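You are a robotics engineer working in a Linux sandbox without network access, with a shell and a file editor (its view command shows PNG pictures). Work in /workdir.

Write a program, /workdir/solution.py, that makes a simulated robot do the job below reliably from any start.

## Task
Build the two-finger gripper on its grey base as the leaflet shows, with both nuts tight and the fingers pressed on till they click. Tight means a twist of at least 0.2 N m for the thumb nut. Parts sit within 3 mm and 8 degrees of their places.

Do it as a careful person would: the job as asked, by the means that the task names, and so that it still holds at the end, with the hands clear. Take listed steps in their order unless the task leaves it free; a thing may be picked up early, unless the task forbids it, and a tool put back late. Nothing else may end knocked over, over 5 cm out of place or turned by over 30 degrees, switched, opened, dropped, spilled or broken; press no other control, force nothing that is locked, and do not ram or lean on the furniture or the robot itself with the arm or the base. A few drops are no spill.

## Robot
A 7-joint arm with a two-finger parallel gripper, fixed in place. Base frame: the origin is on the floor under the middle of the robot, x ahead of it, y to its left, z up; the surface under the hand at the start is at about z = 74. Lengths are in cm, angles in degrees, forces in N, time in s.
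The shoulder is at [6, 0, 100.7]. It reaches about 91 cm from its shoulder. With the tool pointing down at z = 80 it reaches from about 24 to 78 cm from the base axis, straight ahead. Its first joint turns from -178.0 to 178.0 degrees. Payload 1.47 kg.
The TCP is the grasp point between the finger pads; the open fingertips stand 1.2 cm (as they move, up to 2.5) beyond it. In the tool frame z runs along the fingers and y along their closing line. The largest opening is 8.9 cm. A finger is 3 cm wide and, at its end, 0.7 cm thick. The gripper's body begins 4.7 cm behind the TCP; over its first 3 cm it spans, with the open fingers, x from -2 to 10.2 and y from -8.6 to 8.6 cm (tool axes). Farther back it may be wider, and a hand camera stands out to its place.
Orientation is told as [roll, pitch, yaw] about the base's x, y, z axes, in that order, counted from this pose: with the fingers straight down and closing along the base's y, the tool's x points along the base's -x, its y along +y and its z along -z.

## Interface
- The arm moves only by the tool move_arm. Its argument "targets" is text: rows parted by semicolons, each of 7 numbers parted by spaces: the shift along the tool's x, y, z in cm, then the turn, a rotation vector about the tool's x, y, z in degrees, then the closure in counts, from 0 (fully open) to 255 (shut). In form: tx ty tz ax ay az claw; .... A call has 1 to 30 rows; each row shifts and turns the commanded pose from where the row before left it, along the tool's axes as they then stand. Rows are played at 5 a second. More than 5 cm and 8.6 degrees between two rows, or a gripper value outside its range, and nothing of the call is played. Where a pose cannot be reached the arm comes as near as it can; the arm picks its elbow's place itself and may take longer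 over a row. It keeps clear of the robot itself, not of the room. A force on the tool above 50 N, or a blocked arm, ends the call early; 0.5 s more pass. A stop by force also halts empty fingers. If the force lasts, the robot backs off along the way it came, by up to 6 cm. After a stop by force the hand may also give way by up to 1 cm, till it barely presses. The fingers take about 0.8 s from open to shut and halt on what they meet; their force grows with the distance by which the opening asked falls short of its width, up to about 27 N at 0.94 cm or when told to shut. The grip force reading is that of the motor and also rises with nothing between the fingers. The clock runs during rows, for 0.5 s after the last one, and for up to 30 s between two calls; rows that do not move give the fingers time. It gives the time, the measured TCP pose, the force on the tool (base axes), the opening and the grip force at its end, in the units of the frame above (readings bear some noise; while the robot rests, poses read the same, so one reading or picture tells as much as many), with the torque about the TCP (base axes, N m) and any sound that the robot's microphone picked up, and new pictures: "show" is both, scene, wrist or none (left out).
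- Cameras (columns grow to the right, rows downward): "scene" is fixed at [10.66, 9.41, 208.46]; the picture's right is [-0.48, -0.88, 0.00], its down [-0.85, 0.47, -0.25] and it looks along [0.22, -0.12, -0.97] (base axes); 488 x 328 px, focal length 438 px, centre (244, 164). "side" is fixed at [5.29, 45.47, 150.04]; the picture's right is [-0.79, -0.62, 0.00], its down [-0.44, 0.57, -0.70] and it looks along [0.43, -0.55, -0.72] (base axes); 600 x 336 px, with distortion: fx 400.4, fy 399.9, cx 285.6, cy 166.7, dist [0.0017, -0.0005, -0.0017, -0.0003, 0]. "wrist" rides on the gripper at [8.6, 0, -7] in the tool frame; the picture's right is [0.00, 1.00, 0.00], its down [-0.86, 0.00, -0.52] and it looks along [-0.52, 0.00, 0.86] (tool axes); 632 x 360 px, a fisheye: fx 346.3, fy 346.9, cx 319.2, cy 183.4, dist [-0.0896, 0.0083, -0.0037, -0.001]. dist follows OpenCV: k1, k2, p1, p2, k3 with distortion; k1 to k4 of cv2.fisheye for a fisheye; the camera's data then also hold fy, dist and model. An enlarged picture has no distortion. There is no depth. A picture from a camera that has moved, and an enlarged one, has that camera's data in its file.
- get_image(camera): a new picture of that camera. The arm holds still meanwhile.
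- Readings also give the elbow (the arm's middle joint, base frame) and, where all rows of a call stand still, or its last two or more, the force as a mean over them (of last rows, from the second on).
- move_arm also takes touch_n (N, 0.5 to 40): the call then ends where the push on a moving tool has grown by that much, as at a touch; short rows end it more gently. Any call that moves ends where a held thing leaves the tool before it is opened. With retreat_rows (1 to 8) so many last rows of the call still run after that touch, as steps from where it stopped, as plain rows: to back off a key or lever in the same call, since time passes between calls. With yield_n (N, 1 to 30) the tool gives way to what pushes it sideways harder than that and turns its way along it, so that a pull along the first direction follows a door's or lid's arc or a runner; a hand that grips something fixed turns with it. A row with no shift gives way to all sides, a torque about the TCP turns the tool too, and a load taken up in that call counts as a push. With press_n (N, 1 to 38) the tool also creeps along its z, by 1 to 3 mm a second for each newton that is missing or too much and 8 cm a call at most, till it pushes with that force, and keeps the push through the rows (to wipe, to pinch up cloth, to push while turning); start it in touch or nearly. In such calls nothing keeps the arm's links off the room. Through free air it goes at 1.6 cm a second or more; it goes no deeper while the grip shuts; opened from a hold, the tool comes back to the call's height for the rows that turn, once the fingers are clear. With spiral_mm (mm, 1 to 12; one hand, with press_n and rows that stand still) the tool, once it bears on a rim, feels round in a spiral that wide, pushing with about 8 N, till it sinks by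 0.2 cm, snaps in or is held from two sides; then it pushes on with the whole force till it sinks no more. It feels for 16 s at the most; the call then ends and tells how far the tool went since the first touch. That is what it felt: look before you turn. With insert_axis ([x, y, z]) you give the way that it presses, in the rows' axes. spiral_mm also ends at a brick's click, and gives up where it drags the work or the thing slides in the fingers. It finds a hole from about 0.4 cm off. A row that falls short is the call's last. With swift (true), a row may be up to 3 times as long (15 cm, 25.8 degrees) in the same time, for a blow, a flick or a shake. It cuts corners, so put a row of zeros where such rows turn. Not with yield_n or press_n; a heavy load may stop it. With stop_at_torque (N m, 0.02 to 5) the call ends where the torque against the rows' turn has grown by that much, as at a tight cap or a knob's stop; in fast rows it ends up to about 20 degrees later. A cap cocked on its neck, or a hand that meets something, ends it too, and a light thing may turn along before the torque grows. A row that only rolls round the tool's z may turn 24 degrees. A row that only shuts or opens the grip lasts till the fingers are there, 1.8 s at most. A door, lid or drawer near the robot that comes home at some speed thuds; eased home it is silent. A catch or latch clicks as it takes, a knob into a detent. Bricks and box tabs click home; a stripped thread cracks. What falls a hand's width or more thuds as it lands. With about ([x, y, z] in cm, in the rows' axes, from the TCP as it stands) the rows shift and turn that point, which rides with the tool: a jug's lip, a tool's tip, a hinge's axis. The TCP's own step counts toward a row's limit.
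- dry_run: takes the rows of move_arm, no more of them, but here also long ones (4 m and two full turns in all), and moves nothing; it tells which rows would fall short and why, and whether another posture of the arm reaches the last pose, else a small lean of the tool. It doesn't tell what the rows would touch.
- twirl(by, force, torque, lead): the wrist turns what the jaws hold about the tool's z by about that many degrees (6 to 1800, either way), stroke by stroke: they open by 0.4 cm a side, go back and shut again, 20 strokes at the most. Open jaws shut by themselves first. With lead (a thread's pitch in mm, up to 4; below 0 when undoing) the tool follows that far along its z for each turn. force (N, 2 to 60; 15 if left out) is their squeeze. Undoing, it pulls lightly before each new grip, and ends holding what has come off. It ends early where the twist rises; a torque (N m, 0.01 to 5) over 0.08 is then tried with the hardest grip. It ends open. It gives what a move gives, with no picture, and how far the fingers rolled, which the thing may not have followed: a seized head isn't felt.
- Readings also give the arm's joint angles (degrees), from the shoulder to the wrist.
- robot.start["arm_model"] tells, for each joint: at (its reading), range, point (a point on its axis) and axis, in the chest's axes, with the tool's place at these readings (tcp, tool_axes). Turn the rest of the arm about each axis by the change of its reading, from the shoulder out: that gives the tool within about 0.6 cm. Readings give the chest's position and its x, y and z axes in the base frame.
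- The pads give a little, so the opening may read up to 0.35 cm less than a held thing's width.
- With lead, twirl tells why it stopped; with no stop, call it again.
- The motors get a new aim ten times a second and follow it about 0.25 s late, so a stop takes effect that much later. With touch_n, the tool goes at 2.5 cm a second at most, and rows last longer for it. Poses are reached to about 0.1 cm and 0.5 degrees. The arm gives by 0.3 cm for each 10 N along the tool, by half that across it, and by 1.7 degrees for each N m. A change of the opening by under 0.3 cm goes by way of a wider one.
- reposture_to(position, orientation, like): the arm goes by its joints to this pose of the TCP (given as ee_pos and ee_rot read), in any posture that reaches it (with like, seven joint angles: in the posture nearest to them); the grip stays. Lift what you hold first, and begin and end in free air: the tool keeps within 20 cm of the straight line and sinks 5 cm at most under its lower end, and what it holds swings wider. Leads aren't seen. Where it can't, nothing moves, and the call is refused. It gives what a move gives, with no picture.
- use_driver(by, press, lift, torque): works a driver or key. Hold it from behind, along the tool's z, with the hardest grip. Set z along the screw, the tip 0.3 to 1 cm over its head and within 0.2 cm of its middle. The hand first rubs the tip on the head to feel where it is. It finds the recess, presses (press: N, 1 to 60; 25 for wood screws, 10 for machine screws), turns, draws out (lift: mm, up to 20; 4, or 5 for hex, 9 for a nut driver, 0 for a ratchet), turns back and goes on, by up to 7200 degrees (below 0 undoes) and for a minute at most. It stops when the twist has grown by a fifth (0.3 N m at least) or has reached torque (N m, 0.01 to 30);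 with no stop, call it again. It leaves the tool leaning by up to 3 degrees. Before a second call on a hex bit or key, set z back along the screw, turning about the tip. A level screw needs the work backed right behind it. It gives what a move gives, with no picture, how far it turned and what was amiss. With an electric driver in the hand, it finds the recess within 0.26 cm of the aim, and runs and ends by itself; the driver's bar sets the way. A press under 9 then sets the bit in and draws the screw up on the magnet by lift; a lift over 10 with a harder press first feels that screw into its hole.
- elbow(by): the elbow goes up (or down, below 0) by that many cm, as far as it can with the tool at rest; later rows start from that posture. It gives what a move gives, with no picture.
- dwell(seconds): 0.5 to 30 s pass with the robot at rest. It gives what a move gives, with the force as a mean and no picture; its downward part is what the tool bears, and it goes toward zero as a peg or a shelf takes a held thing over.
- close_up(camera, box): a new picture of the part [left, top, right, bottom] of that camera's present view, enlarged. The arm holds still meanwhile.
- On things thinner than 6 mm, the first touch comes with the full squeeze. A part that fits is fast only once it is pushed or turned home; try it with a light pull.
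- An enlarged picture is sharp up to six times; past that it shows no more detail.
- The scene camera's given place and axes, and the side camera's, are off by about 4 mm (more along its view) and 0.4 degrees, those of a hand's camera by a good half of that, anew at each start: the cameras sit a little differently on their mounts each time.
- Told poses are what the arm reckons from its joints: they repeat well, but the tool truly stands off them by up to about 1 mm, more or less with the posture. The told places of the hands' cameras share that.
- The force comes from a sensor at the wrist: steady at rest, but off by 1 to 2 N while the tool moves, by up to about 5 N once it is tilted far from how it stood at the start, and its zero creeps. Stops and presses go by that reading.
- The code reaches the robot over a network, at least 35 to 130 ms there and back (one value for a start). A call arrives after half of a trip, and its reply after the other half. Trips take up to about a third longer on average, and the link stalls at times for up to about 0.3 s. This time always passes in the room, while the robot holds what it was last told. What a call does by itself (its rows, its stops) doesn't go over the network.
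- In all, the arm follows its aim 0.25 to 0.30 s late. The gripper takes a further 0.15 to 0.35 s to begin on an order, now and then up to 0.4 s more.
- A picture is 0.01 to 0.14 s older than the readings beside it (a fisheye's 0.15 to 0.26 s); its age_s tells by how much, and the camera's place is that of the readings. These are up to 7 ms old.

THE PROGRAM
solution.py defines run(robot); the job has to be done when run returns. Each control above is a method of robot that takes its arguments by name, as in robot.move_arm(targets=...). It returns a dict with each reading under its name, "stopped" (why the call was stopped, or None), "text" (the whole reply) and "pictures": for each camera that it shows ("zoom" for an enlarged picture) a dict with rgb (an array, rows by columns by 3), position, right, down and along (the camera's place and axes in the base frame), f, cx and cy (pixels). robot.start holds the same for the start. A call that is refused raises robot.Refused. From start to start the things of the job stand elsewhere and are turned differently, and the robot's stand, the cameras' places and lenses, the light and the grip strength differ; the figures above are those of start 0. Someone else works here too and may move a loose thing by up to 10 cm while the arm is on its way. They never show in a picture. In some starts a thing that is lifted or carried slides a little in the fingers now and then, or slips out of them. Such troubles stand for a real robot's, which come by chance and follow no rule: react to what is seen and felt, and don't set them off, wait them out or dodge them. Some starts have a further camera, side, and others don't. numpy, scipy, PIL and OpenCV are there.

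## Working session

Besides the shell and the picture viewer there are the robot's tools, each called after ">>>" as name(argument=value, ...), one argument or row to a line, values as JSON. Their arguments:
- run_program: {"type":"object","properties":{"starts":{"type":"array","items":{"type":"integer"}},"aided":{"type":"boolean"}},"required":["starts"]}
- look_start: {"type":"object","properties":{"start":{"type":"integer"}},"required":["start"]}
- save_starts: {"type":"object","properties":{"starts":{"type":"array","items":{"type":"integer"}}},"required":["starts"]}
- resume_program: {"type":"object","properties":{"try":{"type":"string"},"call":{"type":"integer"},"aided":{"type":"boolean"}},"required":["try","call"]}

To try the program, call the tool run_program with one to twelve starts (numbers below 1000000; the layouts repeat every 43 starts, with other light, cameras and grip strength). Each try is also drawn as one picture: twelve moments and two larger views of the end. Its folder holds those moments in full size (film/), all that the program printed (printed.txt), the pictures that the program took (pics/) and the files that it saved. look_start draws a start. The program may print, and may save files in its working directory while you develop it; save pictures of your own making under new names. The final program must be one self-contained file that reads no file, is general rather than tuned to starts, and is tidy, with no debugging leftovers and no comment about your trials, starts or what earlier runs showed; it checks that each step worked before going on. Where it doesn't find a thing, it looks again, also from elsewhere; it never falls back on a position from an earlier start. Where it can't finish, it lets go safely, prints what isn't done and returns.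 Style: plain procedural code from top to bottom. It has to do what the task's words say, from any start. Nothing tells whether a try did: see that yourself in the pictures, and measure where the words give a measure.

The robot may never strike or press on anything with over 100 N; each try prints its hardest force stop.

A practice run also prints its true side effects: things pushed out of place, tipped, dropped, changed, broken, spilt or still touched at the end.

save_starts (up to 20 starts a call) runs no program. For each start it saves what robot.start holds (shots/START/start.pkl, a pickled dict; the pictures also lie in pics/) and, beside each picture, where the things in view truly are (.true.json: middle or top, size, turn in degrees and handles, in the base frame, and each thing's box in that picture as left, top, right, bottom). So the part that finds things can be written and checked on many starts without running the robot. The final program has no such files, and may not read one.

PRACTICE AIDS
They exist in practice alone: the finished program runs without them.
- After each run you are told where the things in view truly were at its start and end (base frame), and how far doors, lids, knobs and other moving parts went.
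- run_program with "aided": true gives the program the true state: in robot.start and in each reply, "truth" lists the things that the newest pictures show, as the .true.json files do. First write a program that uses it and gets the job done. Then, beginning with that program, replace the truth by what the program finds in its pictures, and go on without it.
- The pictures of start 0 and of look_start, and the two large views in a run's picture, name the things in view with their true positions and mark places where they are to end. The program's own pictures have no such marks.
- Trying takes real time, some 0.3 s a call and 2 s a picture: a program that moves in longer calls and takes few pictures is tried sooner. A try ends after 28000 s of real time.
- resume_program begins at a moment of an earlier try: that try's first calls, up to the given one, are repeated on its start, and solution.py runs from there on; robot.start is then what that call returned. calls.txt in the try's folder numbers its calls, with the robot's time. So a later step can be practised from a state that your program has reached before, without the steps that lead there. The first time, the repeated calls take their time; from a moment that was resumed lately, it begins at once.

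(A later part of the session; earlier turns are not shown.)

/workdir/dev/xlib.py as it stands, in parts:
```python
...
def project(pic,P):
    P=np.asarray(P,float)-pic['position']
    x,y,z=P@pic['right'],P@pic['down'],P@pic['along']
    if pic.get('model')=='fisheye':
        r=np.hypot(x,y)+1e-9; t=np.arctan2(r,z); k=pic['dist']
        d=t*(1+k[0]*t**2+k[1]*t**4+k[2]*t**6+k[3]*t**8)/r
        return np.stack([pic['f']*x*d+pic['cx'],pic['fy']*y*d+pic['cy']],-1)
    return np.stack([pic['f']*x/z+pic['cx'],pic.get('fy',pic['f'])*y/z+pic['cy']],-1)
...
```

View /workdir/pics/m0.png

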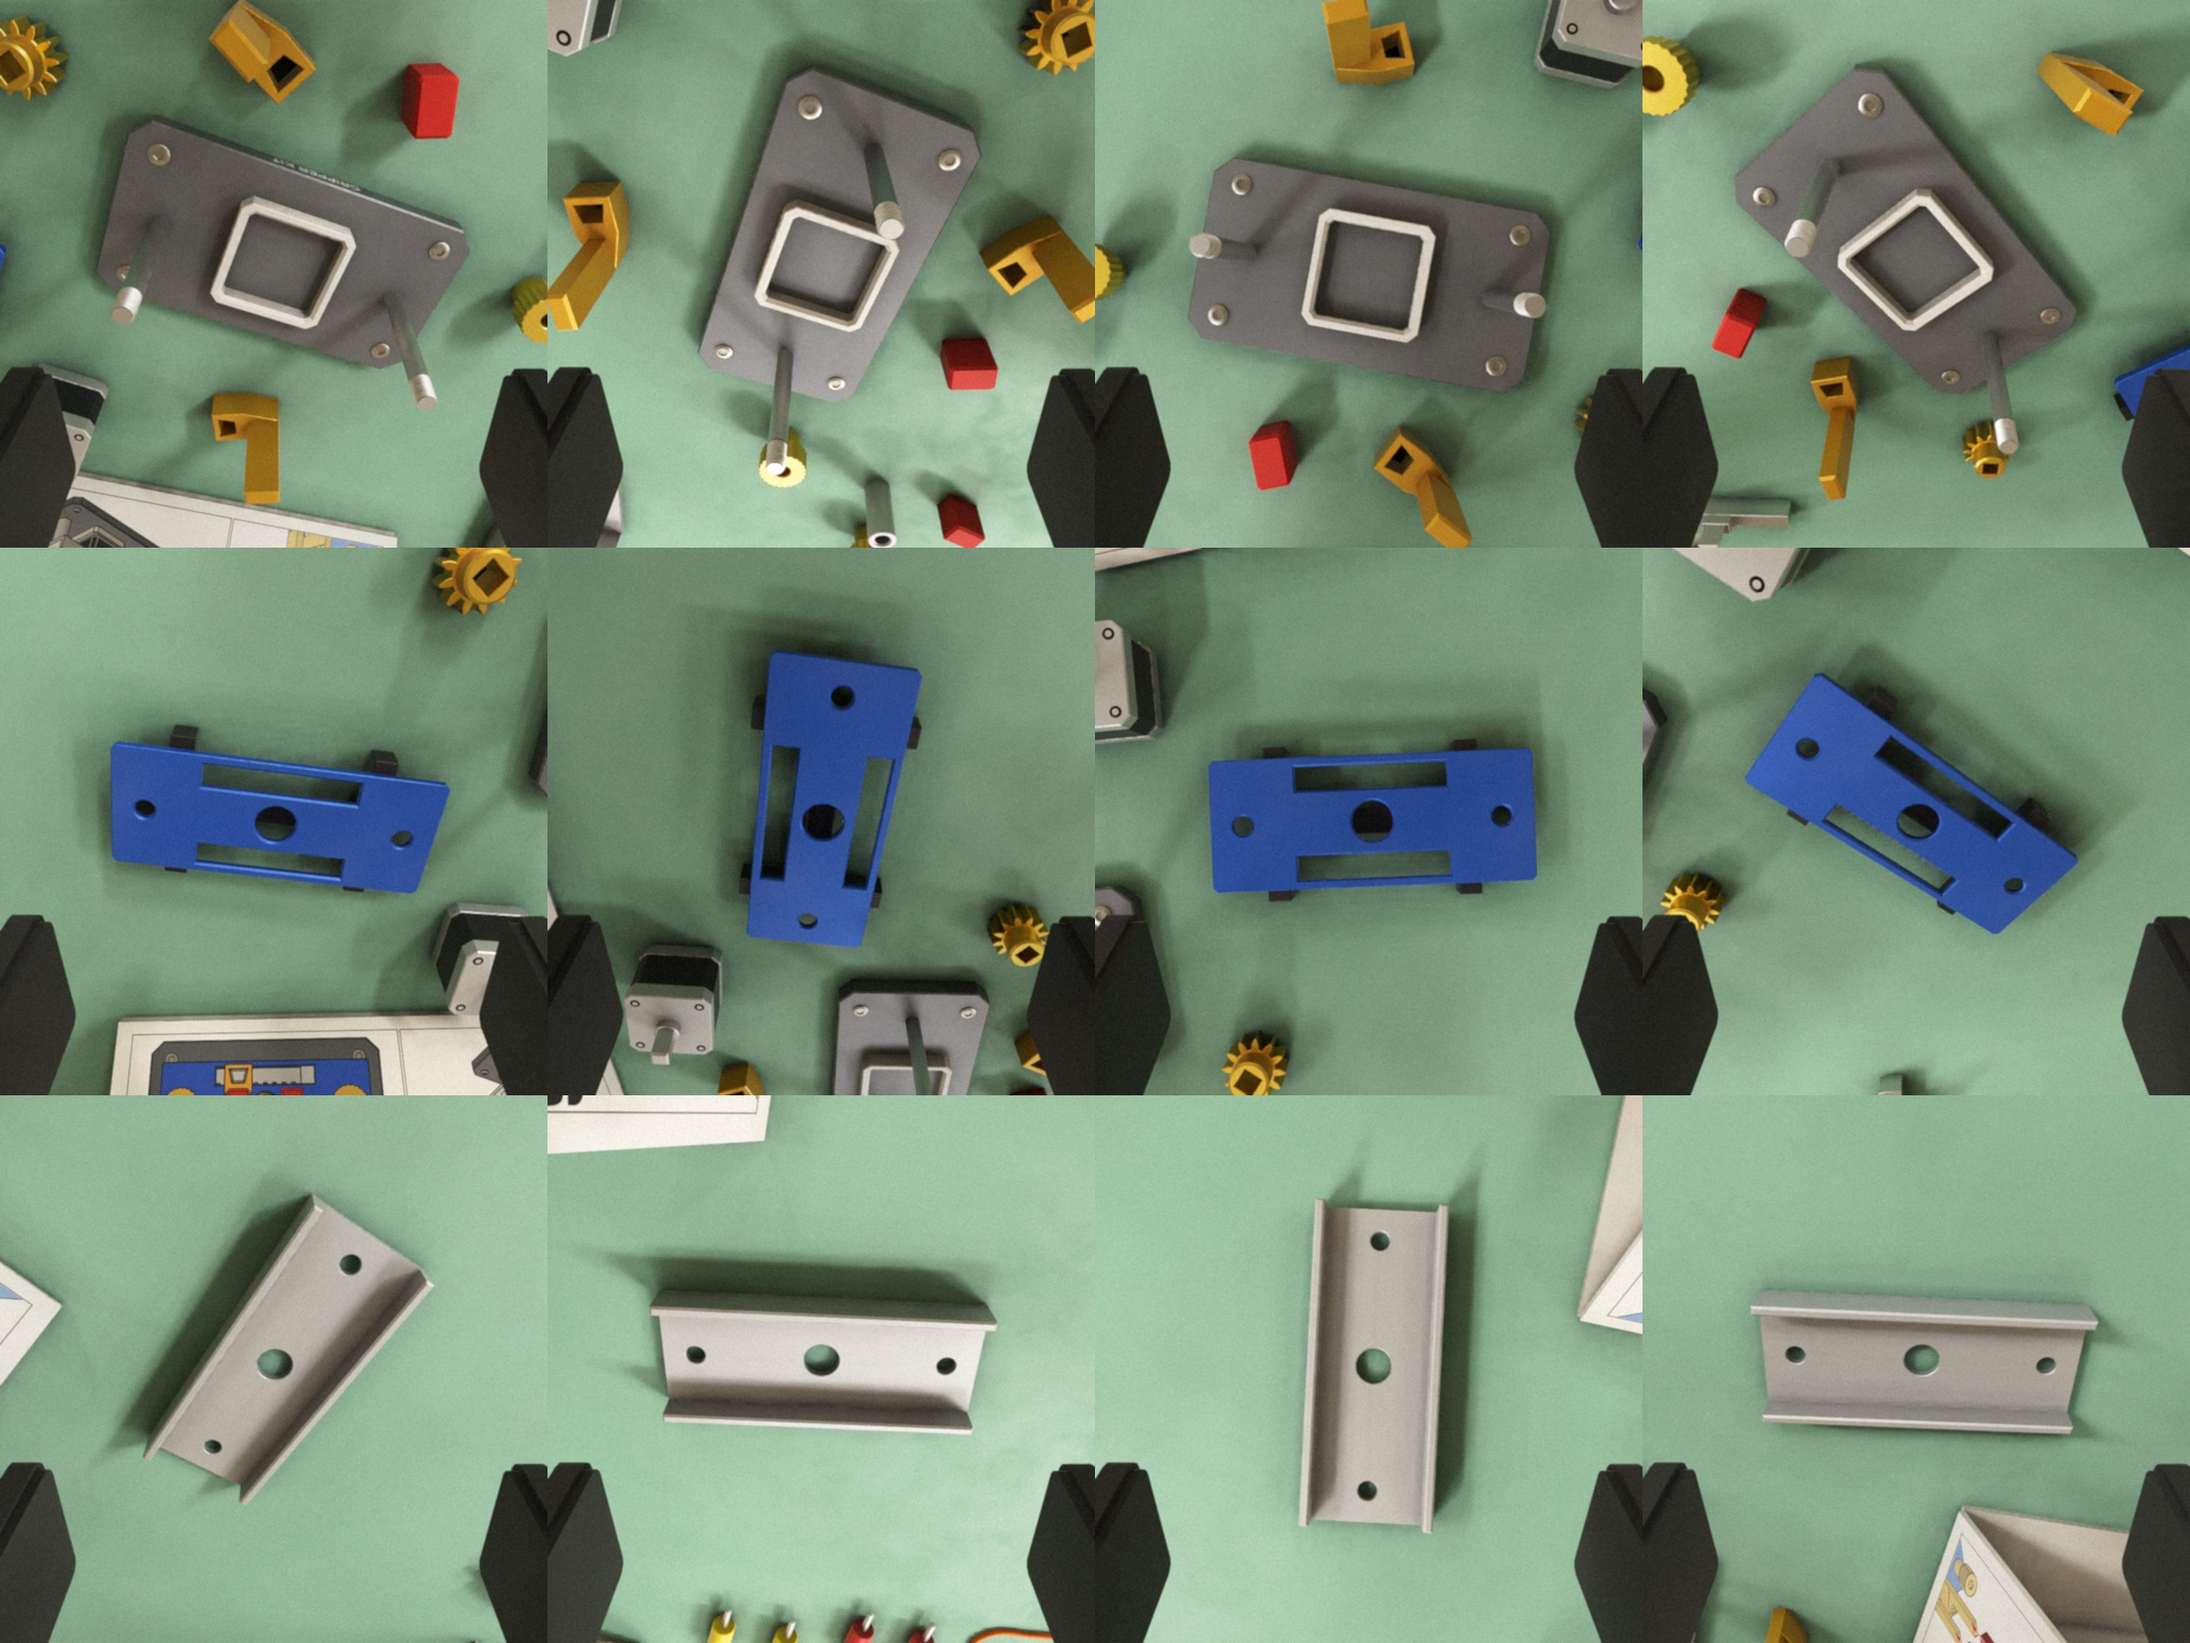

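View /workdir/pics/m1.png

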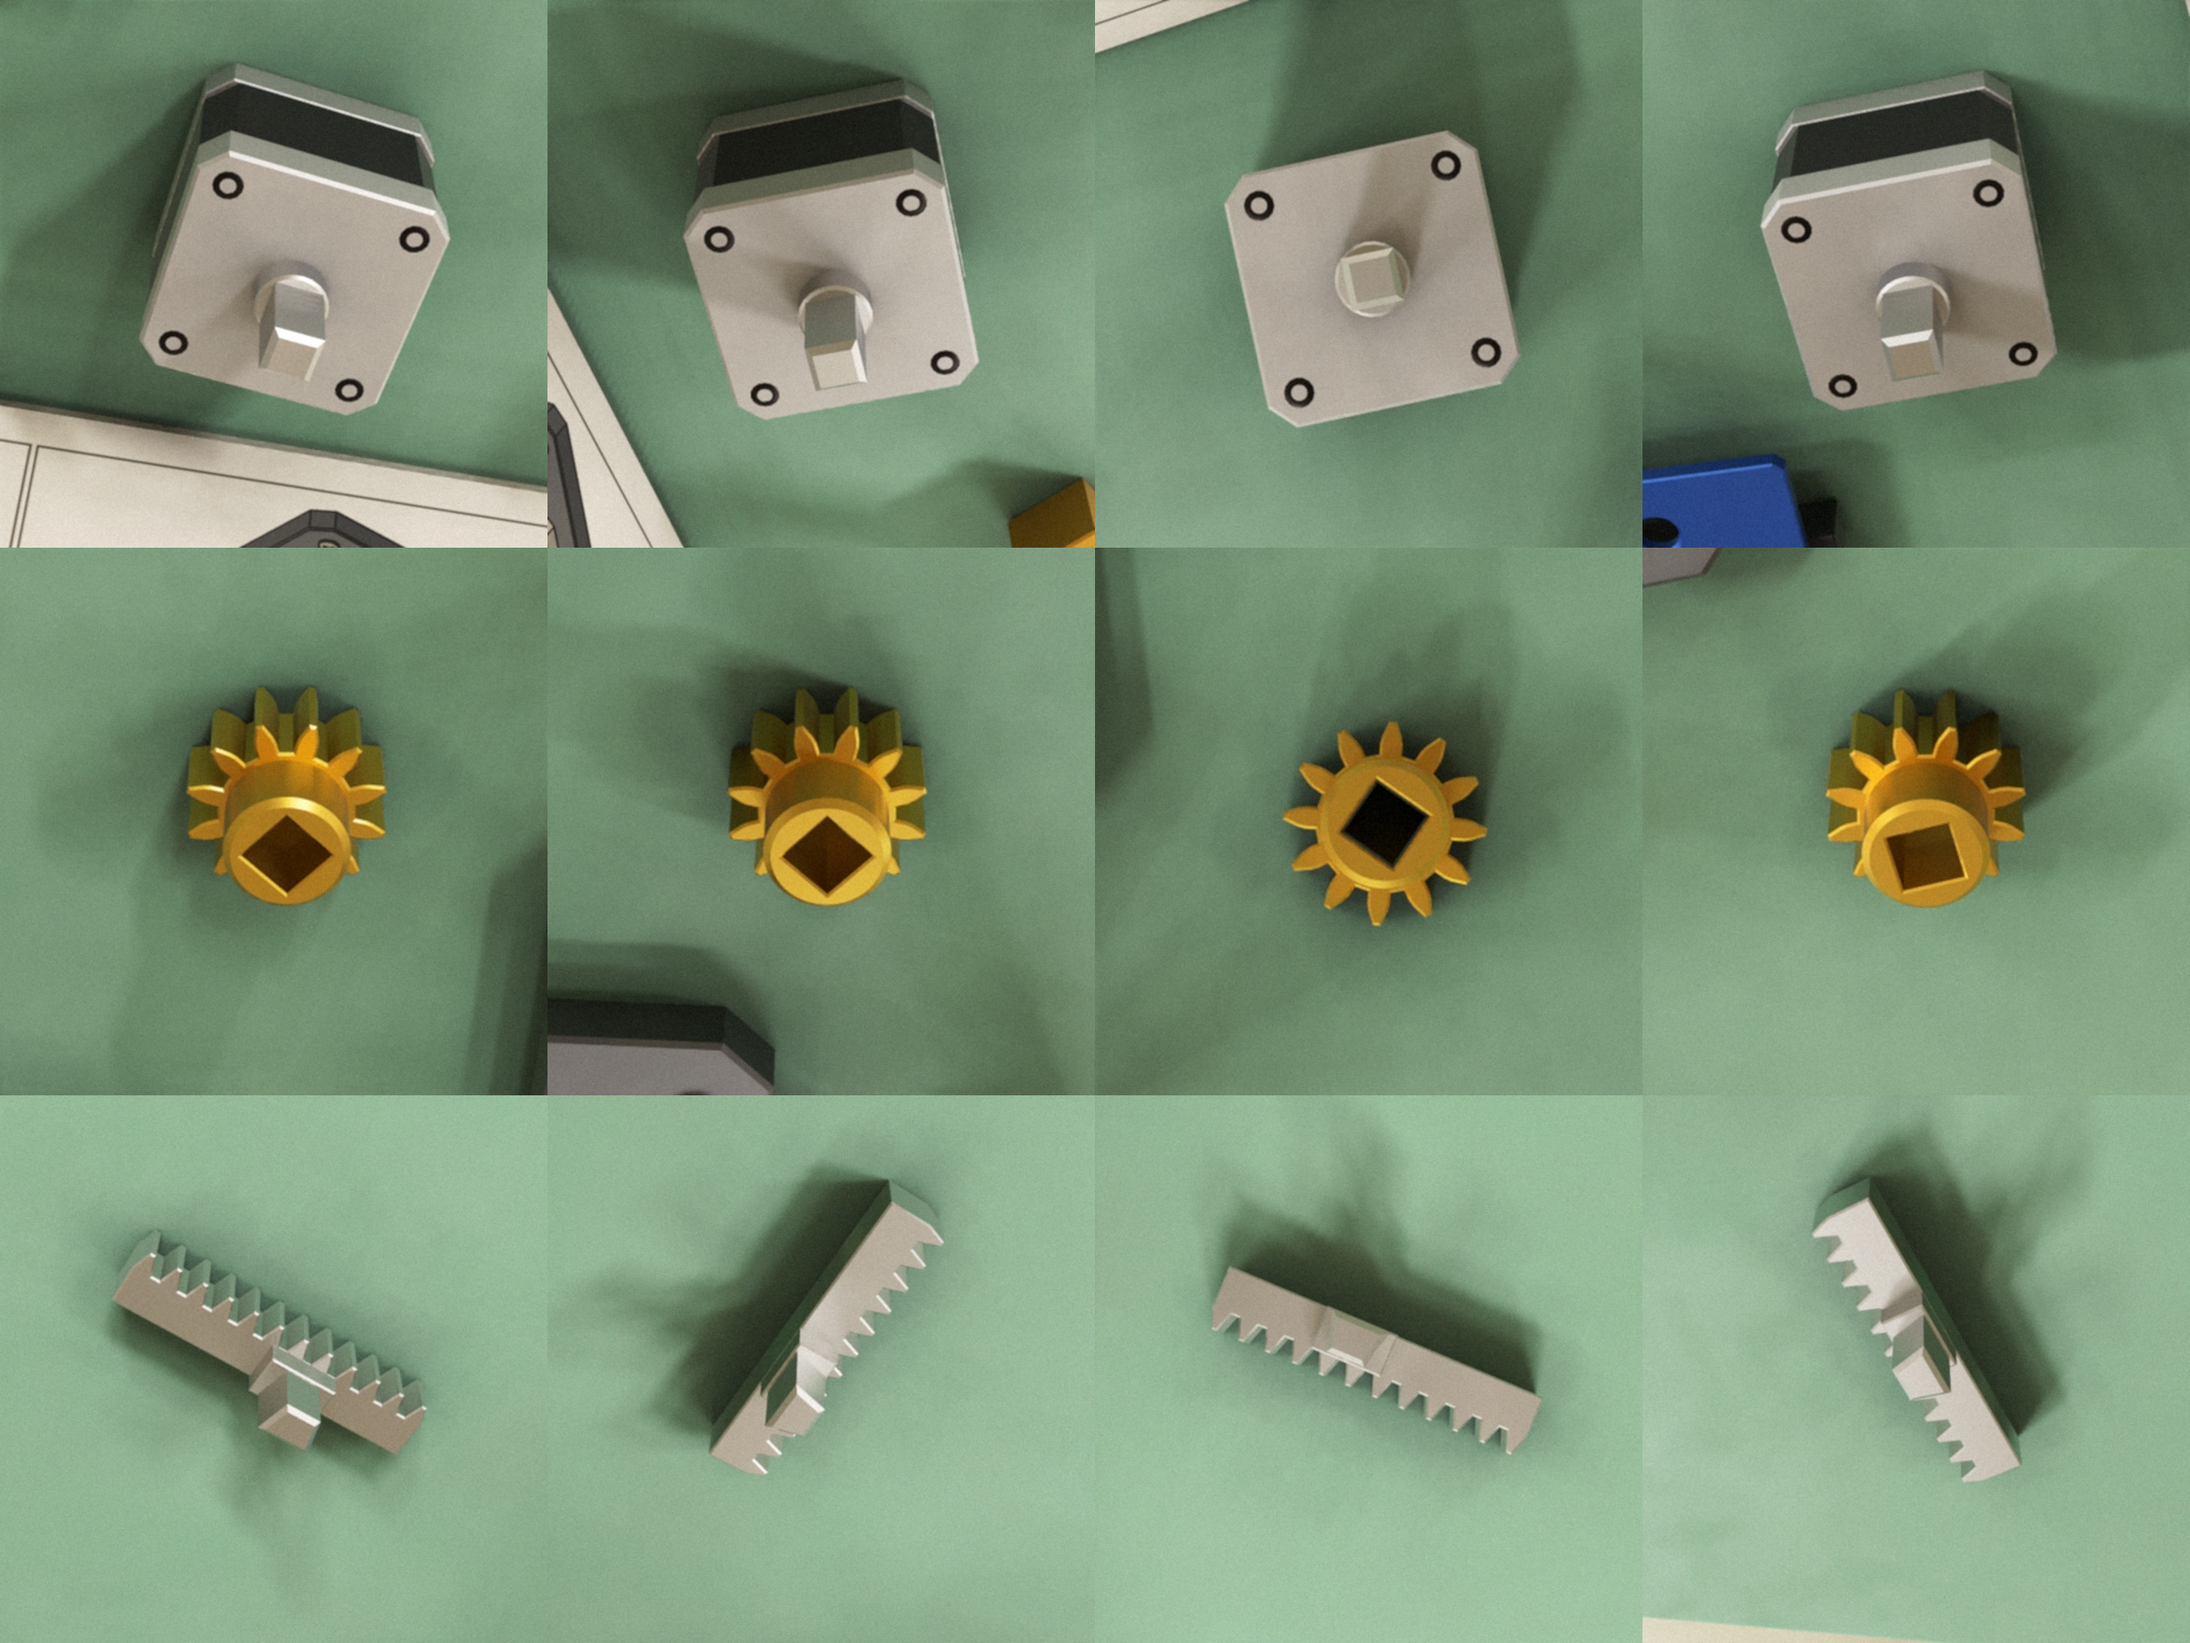

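View /workdir/pics/m2.png

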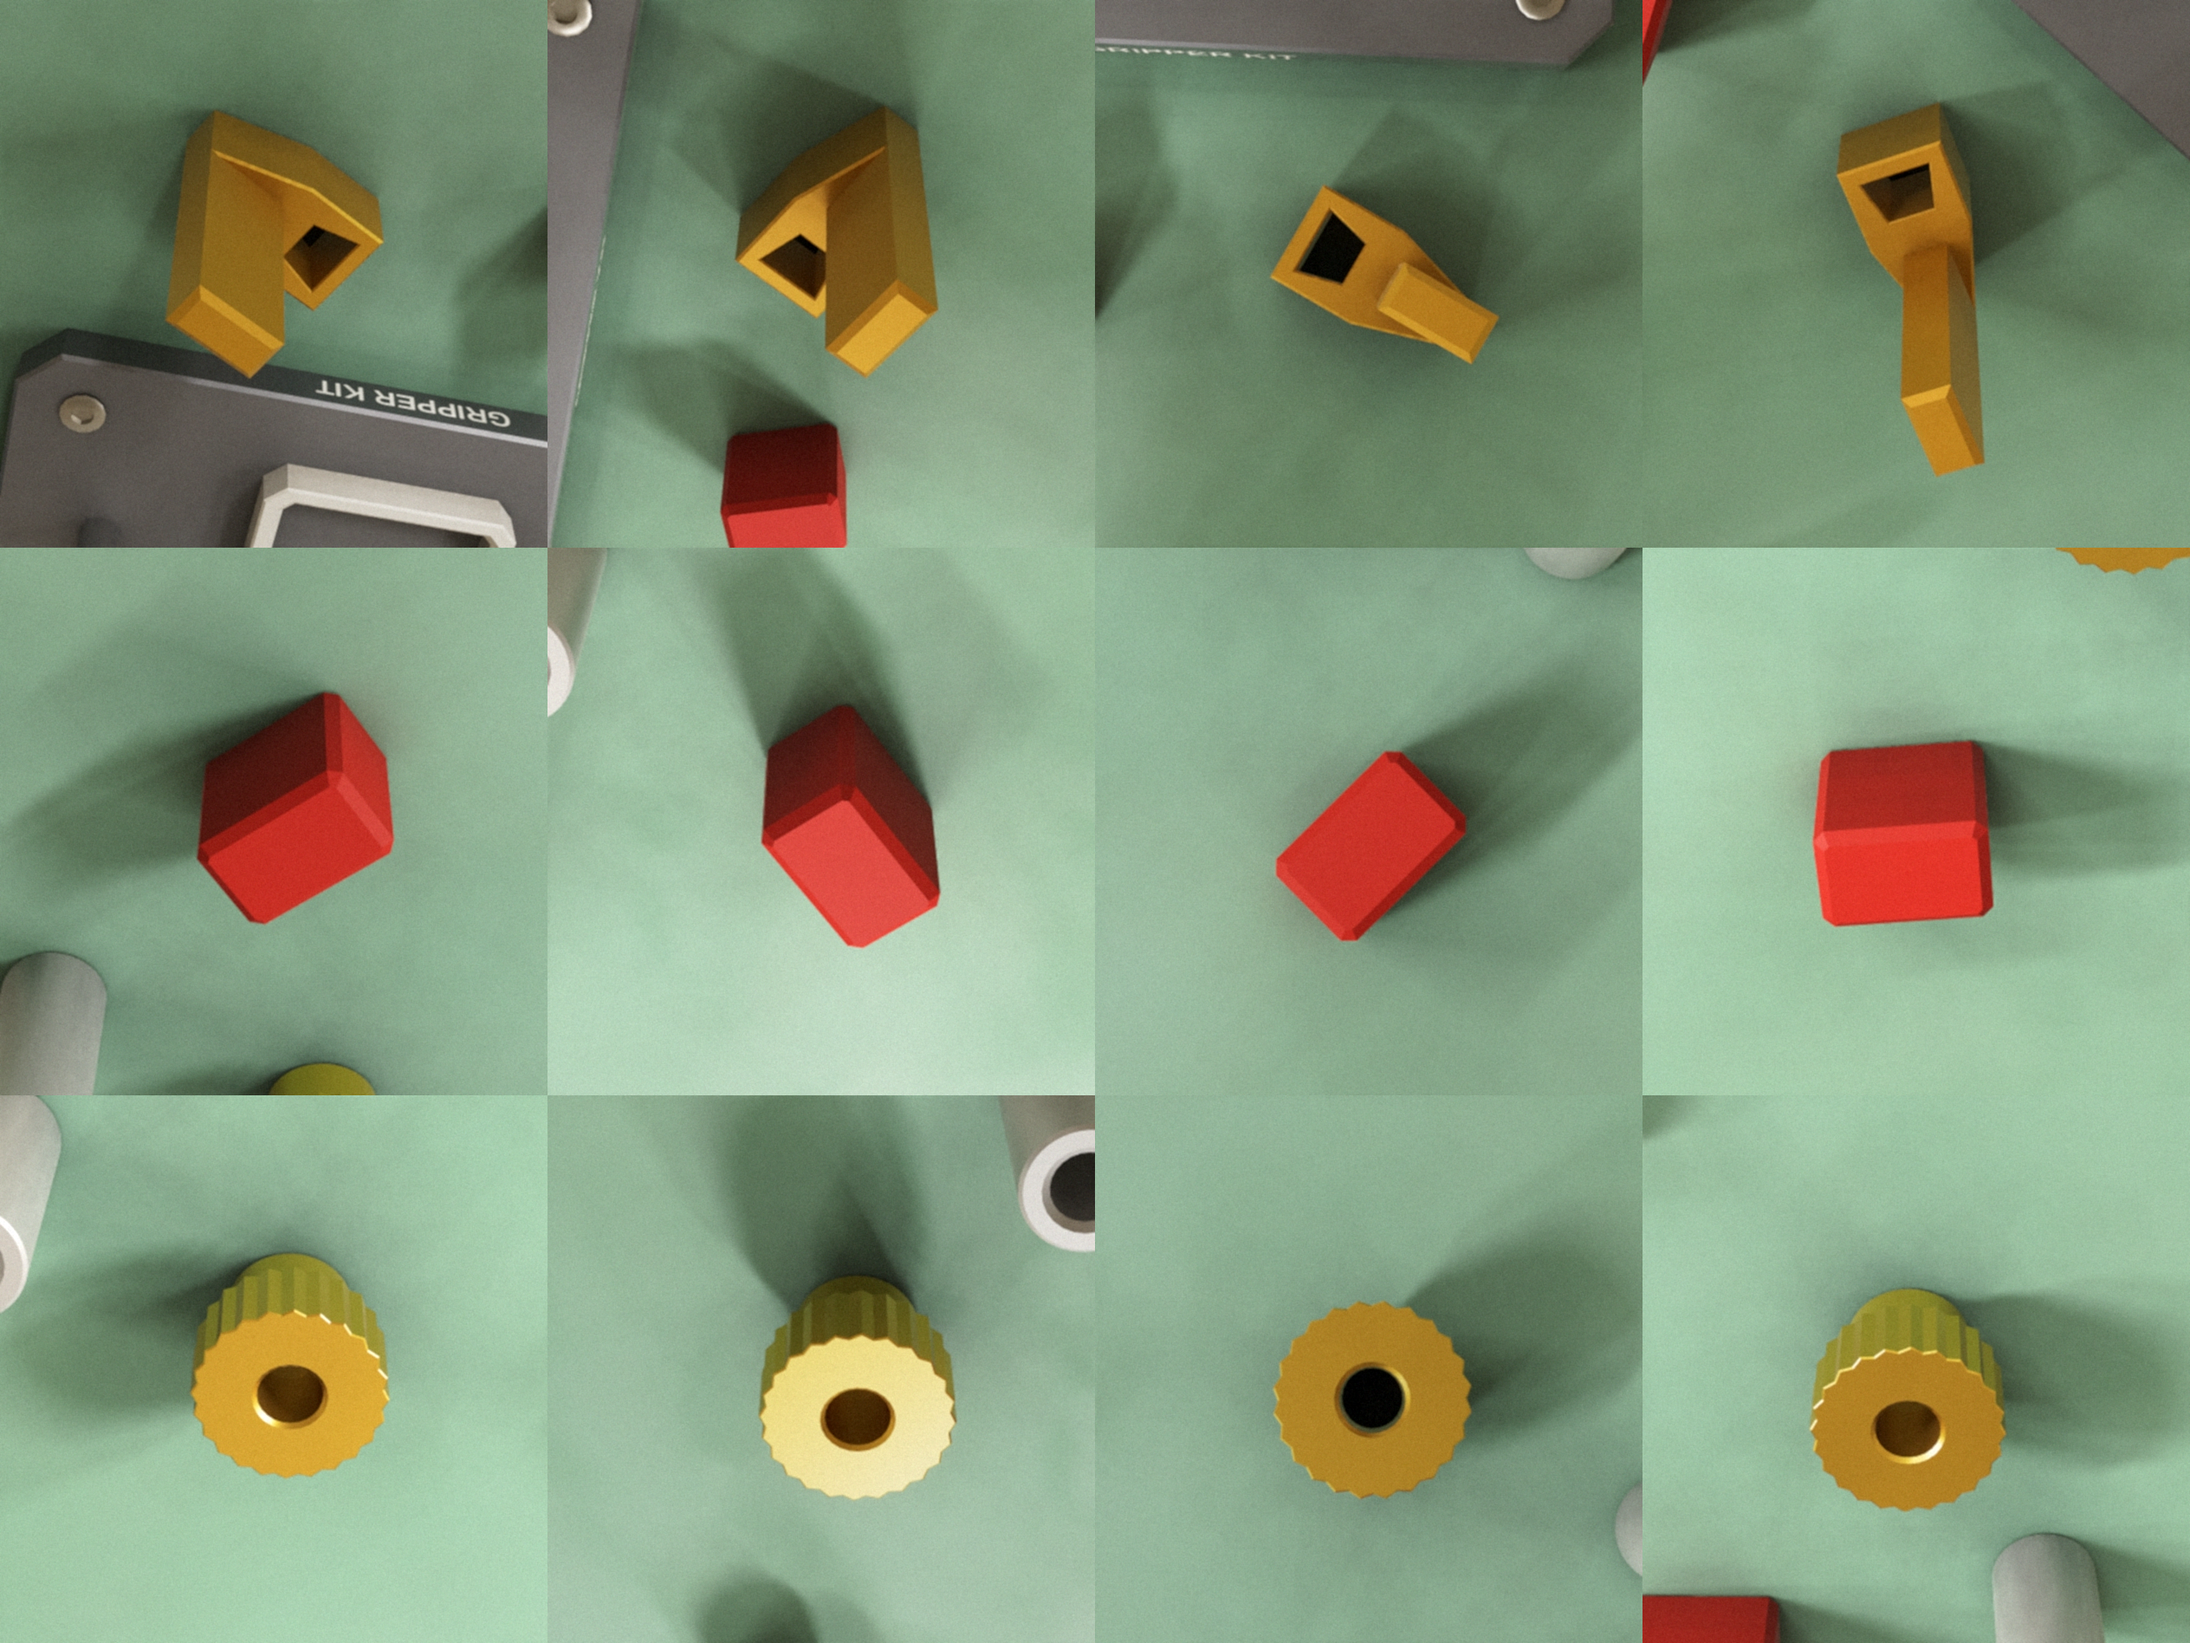

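```bash
cd /workdir
cat > dev/rect.py <<'E'
import sys; sys.path.insert(0,'/workdir/dev')
from xlib import *
def load(n,run='005_start0'): return pickle.load(open(f'/workdir/runs/{run}/{n}.pkl','rb'))
def rect(pic,c,yaw,z,w,h,res,tick=.5):
    xs=np.arange(-w,w,res); ys=np.arange(h,-h,-res); X,Y=np.meshgrid(xs,ys)
    a=np.radians(yaw)
    P=np.stack([c[0]+X*np.cos(a)-Y*np.sin(a),c[1]+X*np.sin(a)+Y*np.cos(a),X*0+z],-1)
    uv=project(pic,P).astype(np.float32)
    im=cv2.remap(pic['rgb'][...,::-1],uv[...,0],uv[...,1],cv2.INTER_CUBIC)
    o=im.copy()
    for x in np.arange(-10,10.01,tick):
        u=int(round((x+w)/res)); v=int(round((h-x)/res))
        col=(0,0,255) if abs(x)<1e-6 else (255,0,0)
        cv2.line(o,(u,0),(u,5000),col); cv2.line(o,(0,v),(5000,v),col)
    return cv2.addWeighted(im,.75,o,.25,0)
def mont(ims,W=1600):
    rows=[];cur=[]
    for im in ims:
        if cur and sum(i.shape[1] for i in cur)+im.shape[1]>W: rows.append(cur);cur=[]
        cur.append(im)
    rows.append(cur); out=[]
    for r in rows:
        H=max(i.shape[0] for i in r); o=np.zeros((H,W,3),np.uint8); x=0
        for i in r: o[:i.shape[0],x:x+i.shape[1]]=i; x+=i.shape[1]
        out.append(o)
    return np.vstack(out)
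E
python3 - <<'E'
import sys; sys.path.insert(0,'/workdir/dev')
from rect import *
ims=[rect(load('base2'),[49,-7.2],-90,75.2,8.5,5,.02,1),rect(load('cover2'),[54.4,-25.8],-96,75.6,7.5,5,.02,1),
 rect(load('case2'),[61.6,15.8],13,74.4,8,4,.02,1),rect(load('slide2'),[33.6,-36.7],-146,75.2,4,2,.01),
 rect(load('finger2'),[40.7,-10.7],-28,75.5,1.5,2.5,.01),rect(load('pinion2'),[44.3,-19.1],-131,75.2,2,2.5,.01),rect(load('motor2'),[61.8,-15],-93,77.6,2.5,2.5,.01),rect(load('spacer1'),[28.5,17.3],0,77.7,1.5,1.25,.01)[:250],
 ]
ims[-1]=np.vstack([ims[-1],rect(load('roller2'),[37.7,23.5],0,75.2,1.5,1.25,.01)])
cv2.imwrite('/workdir/pics/m.png',mont(ims))
E
```

```text
(no output)
```

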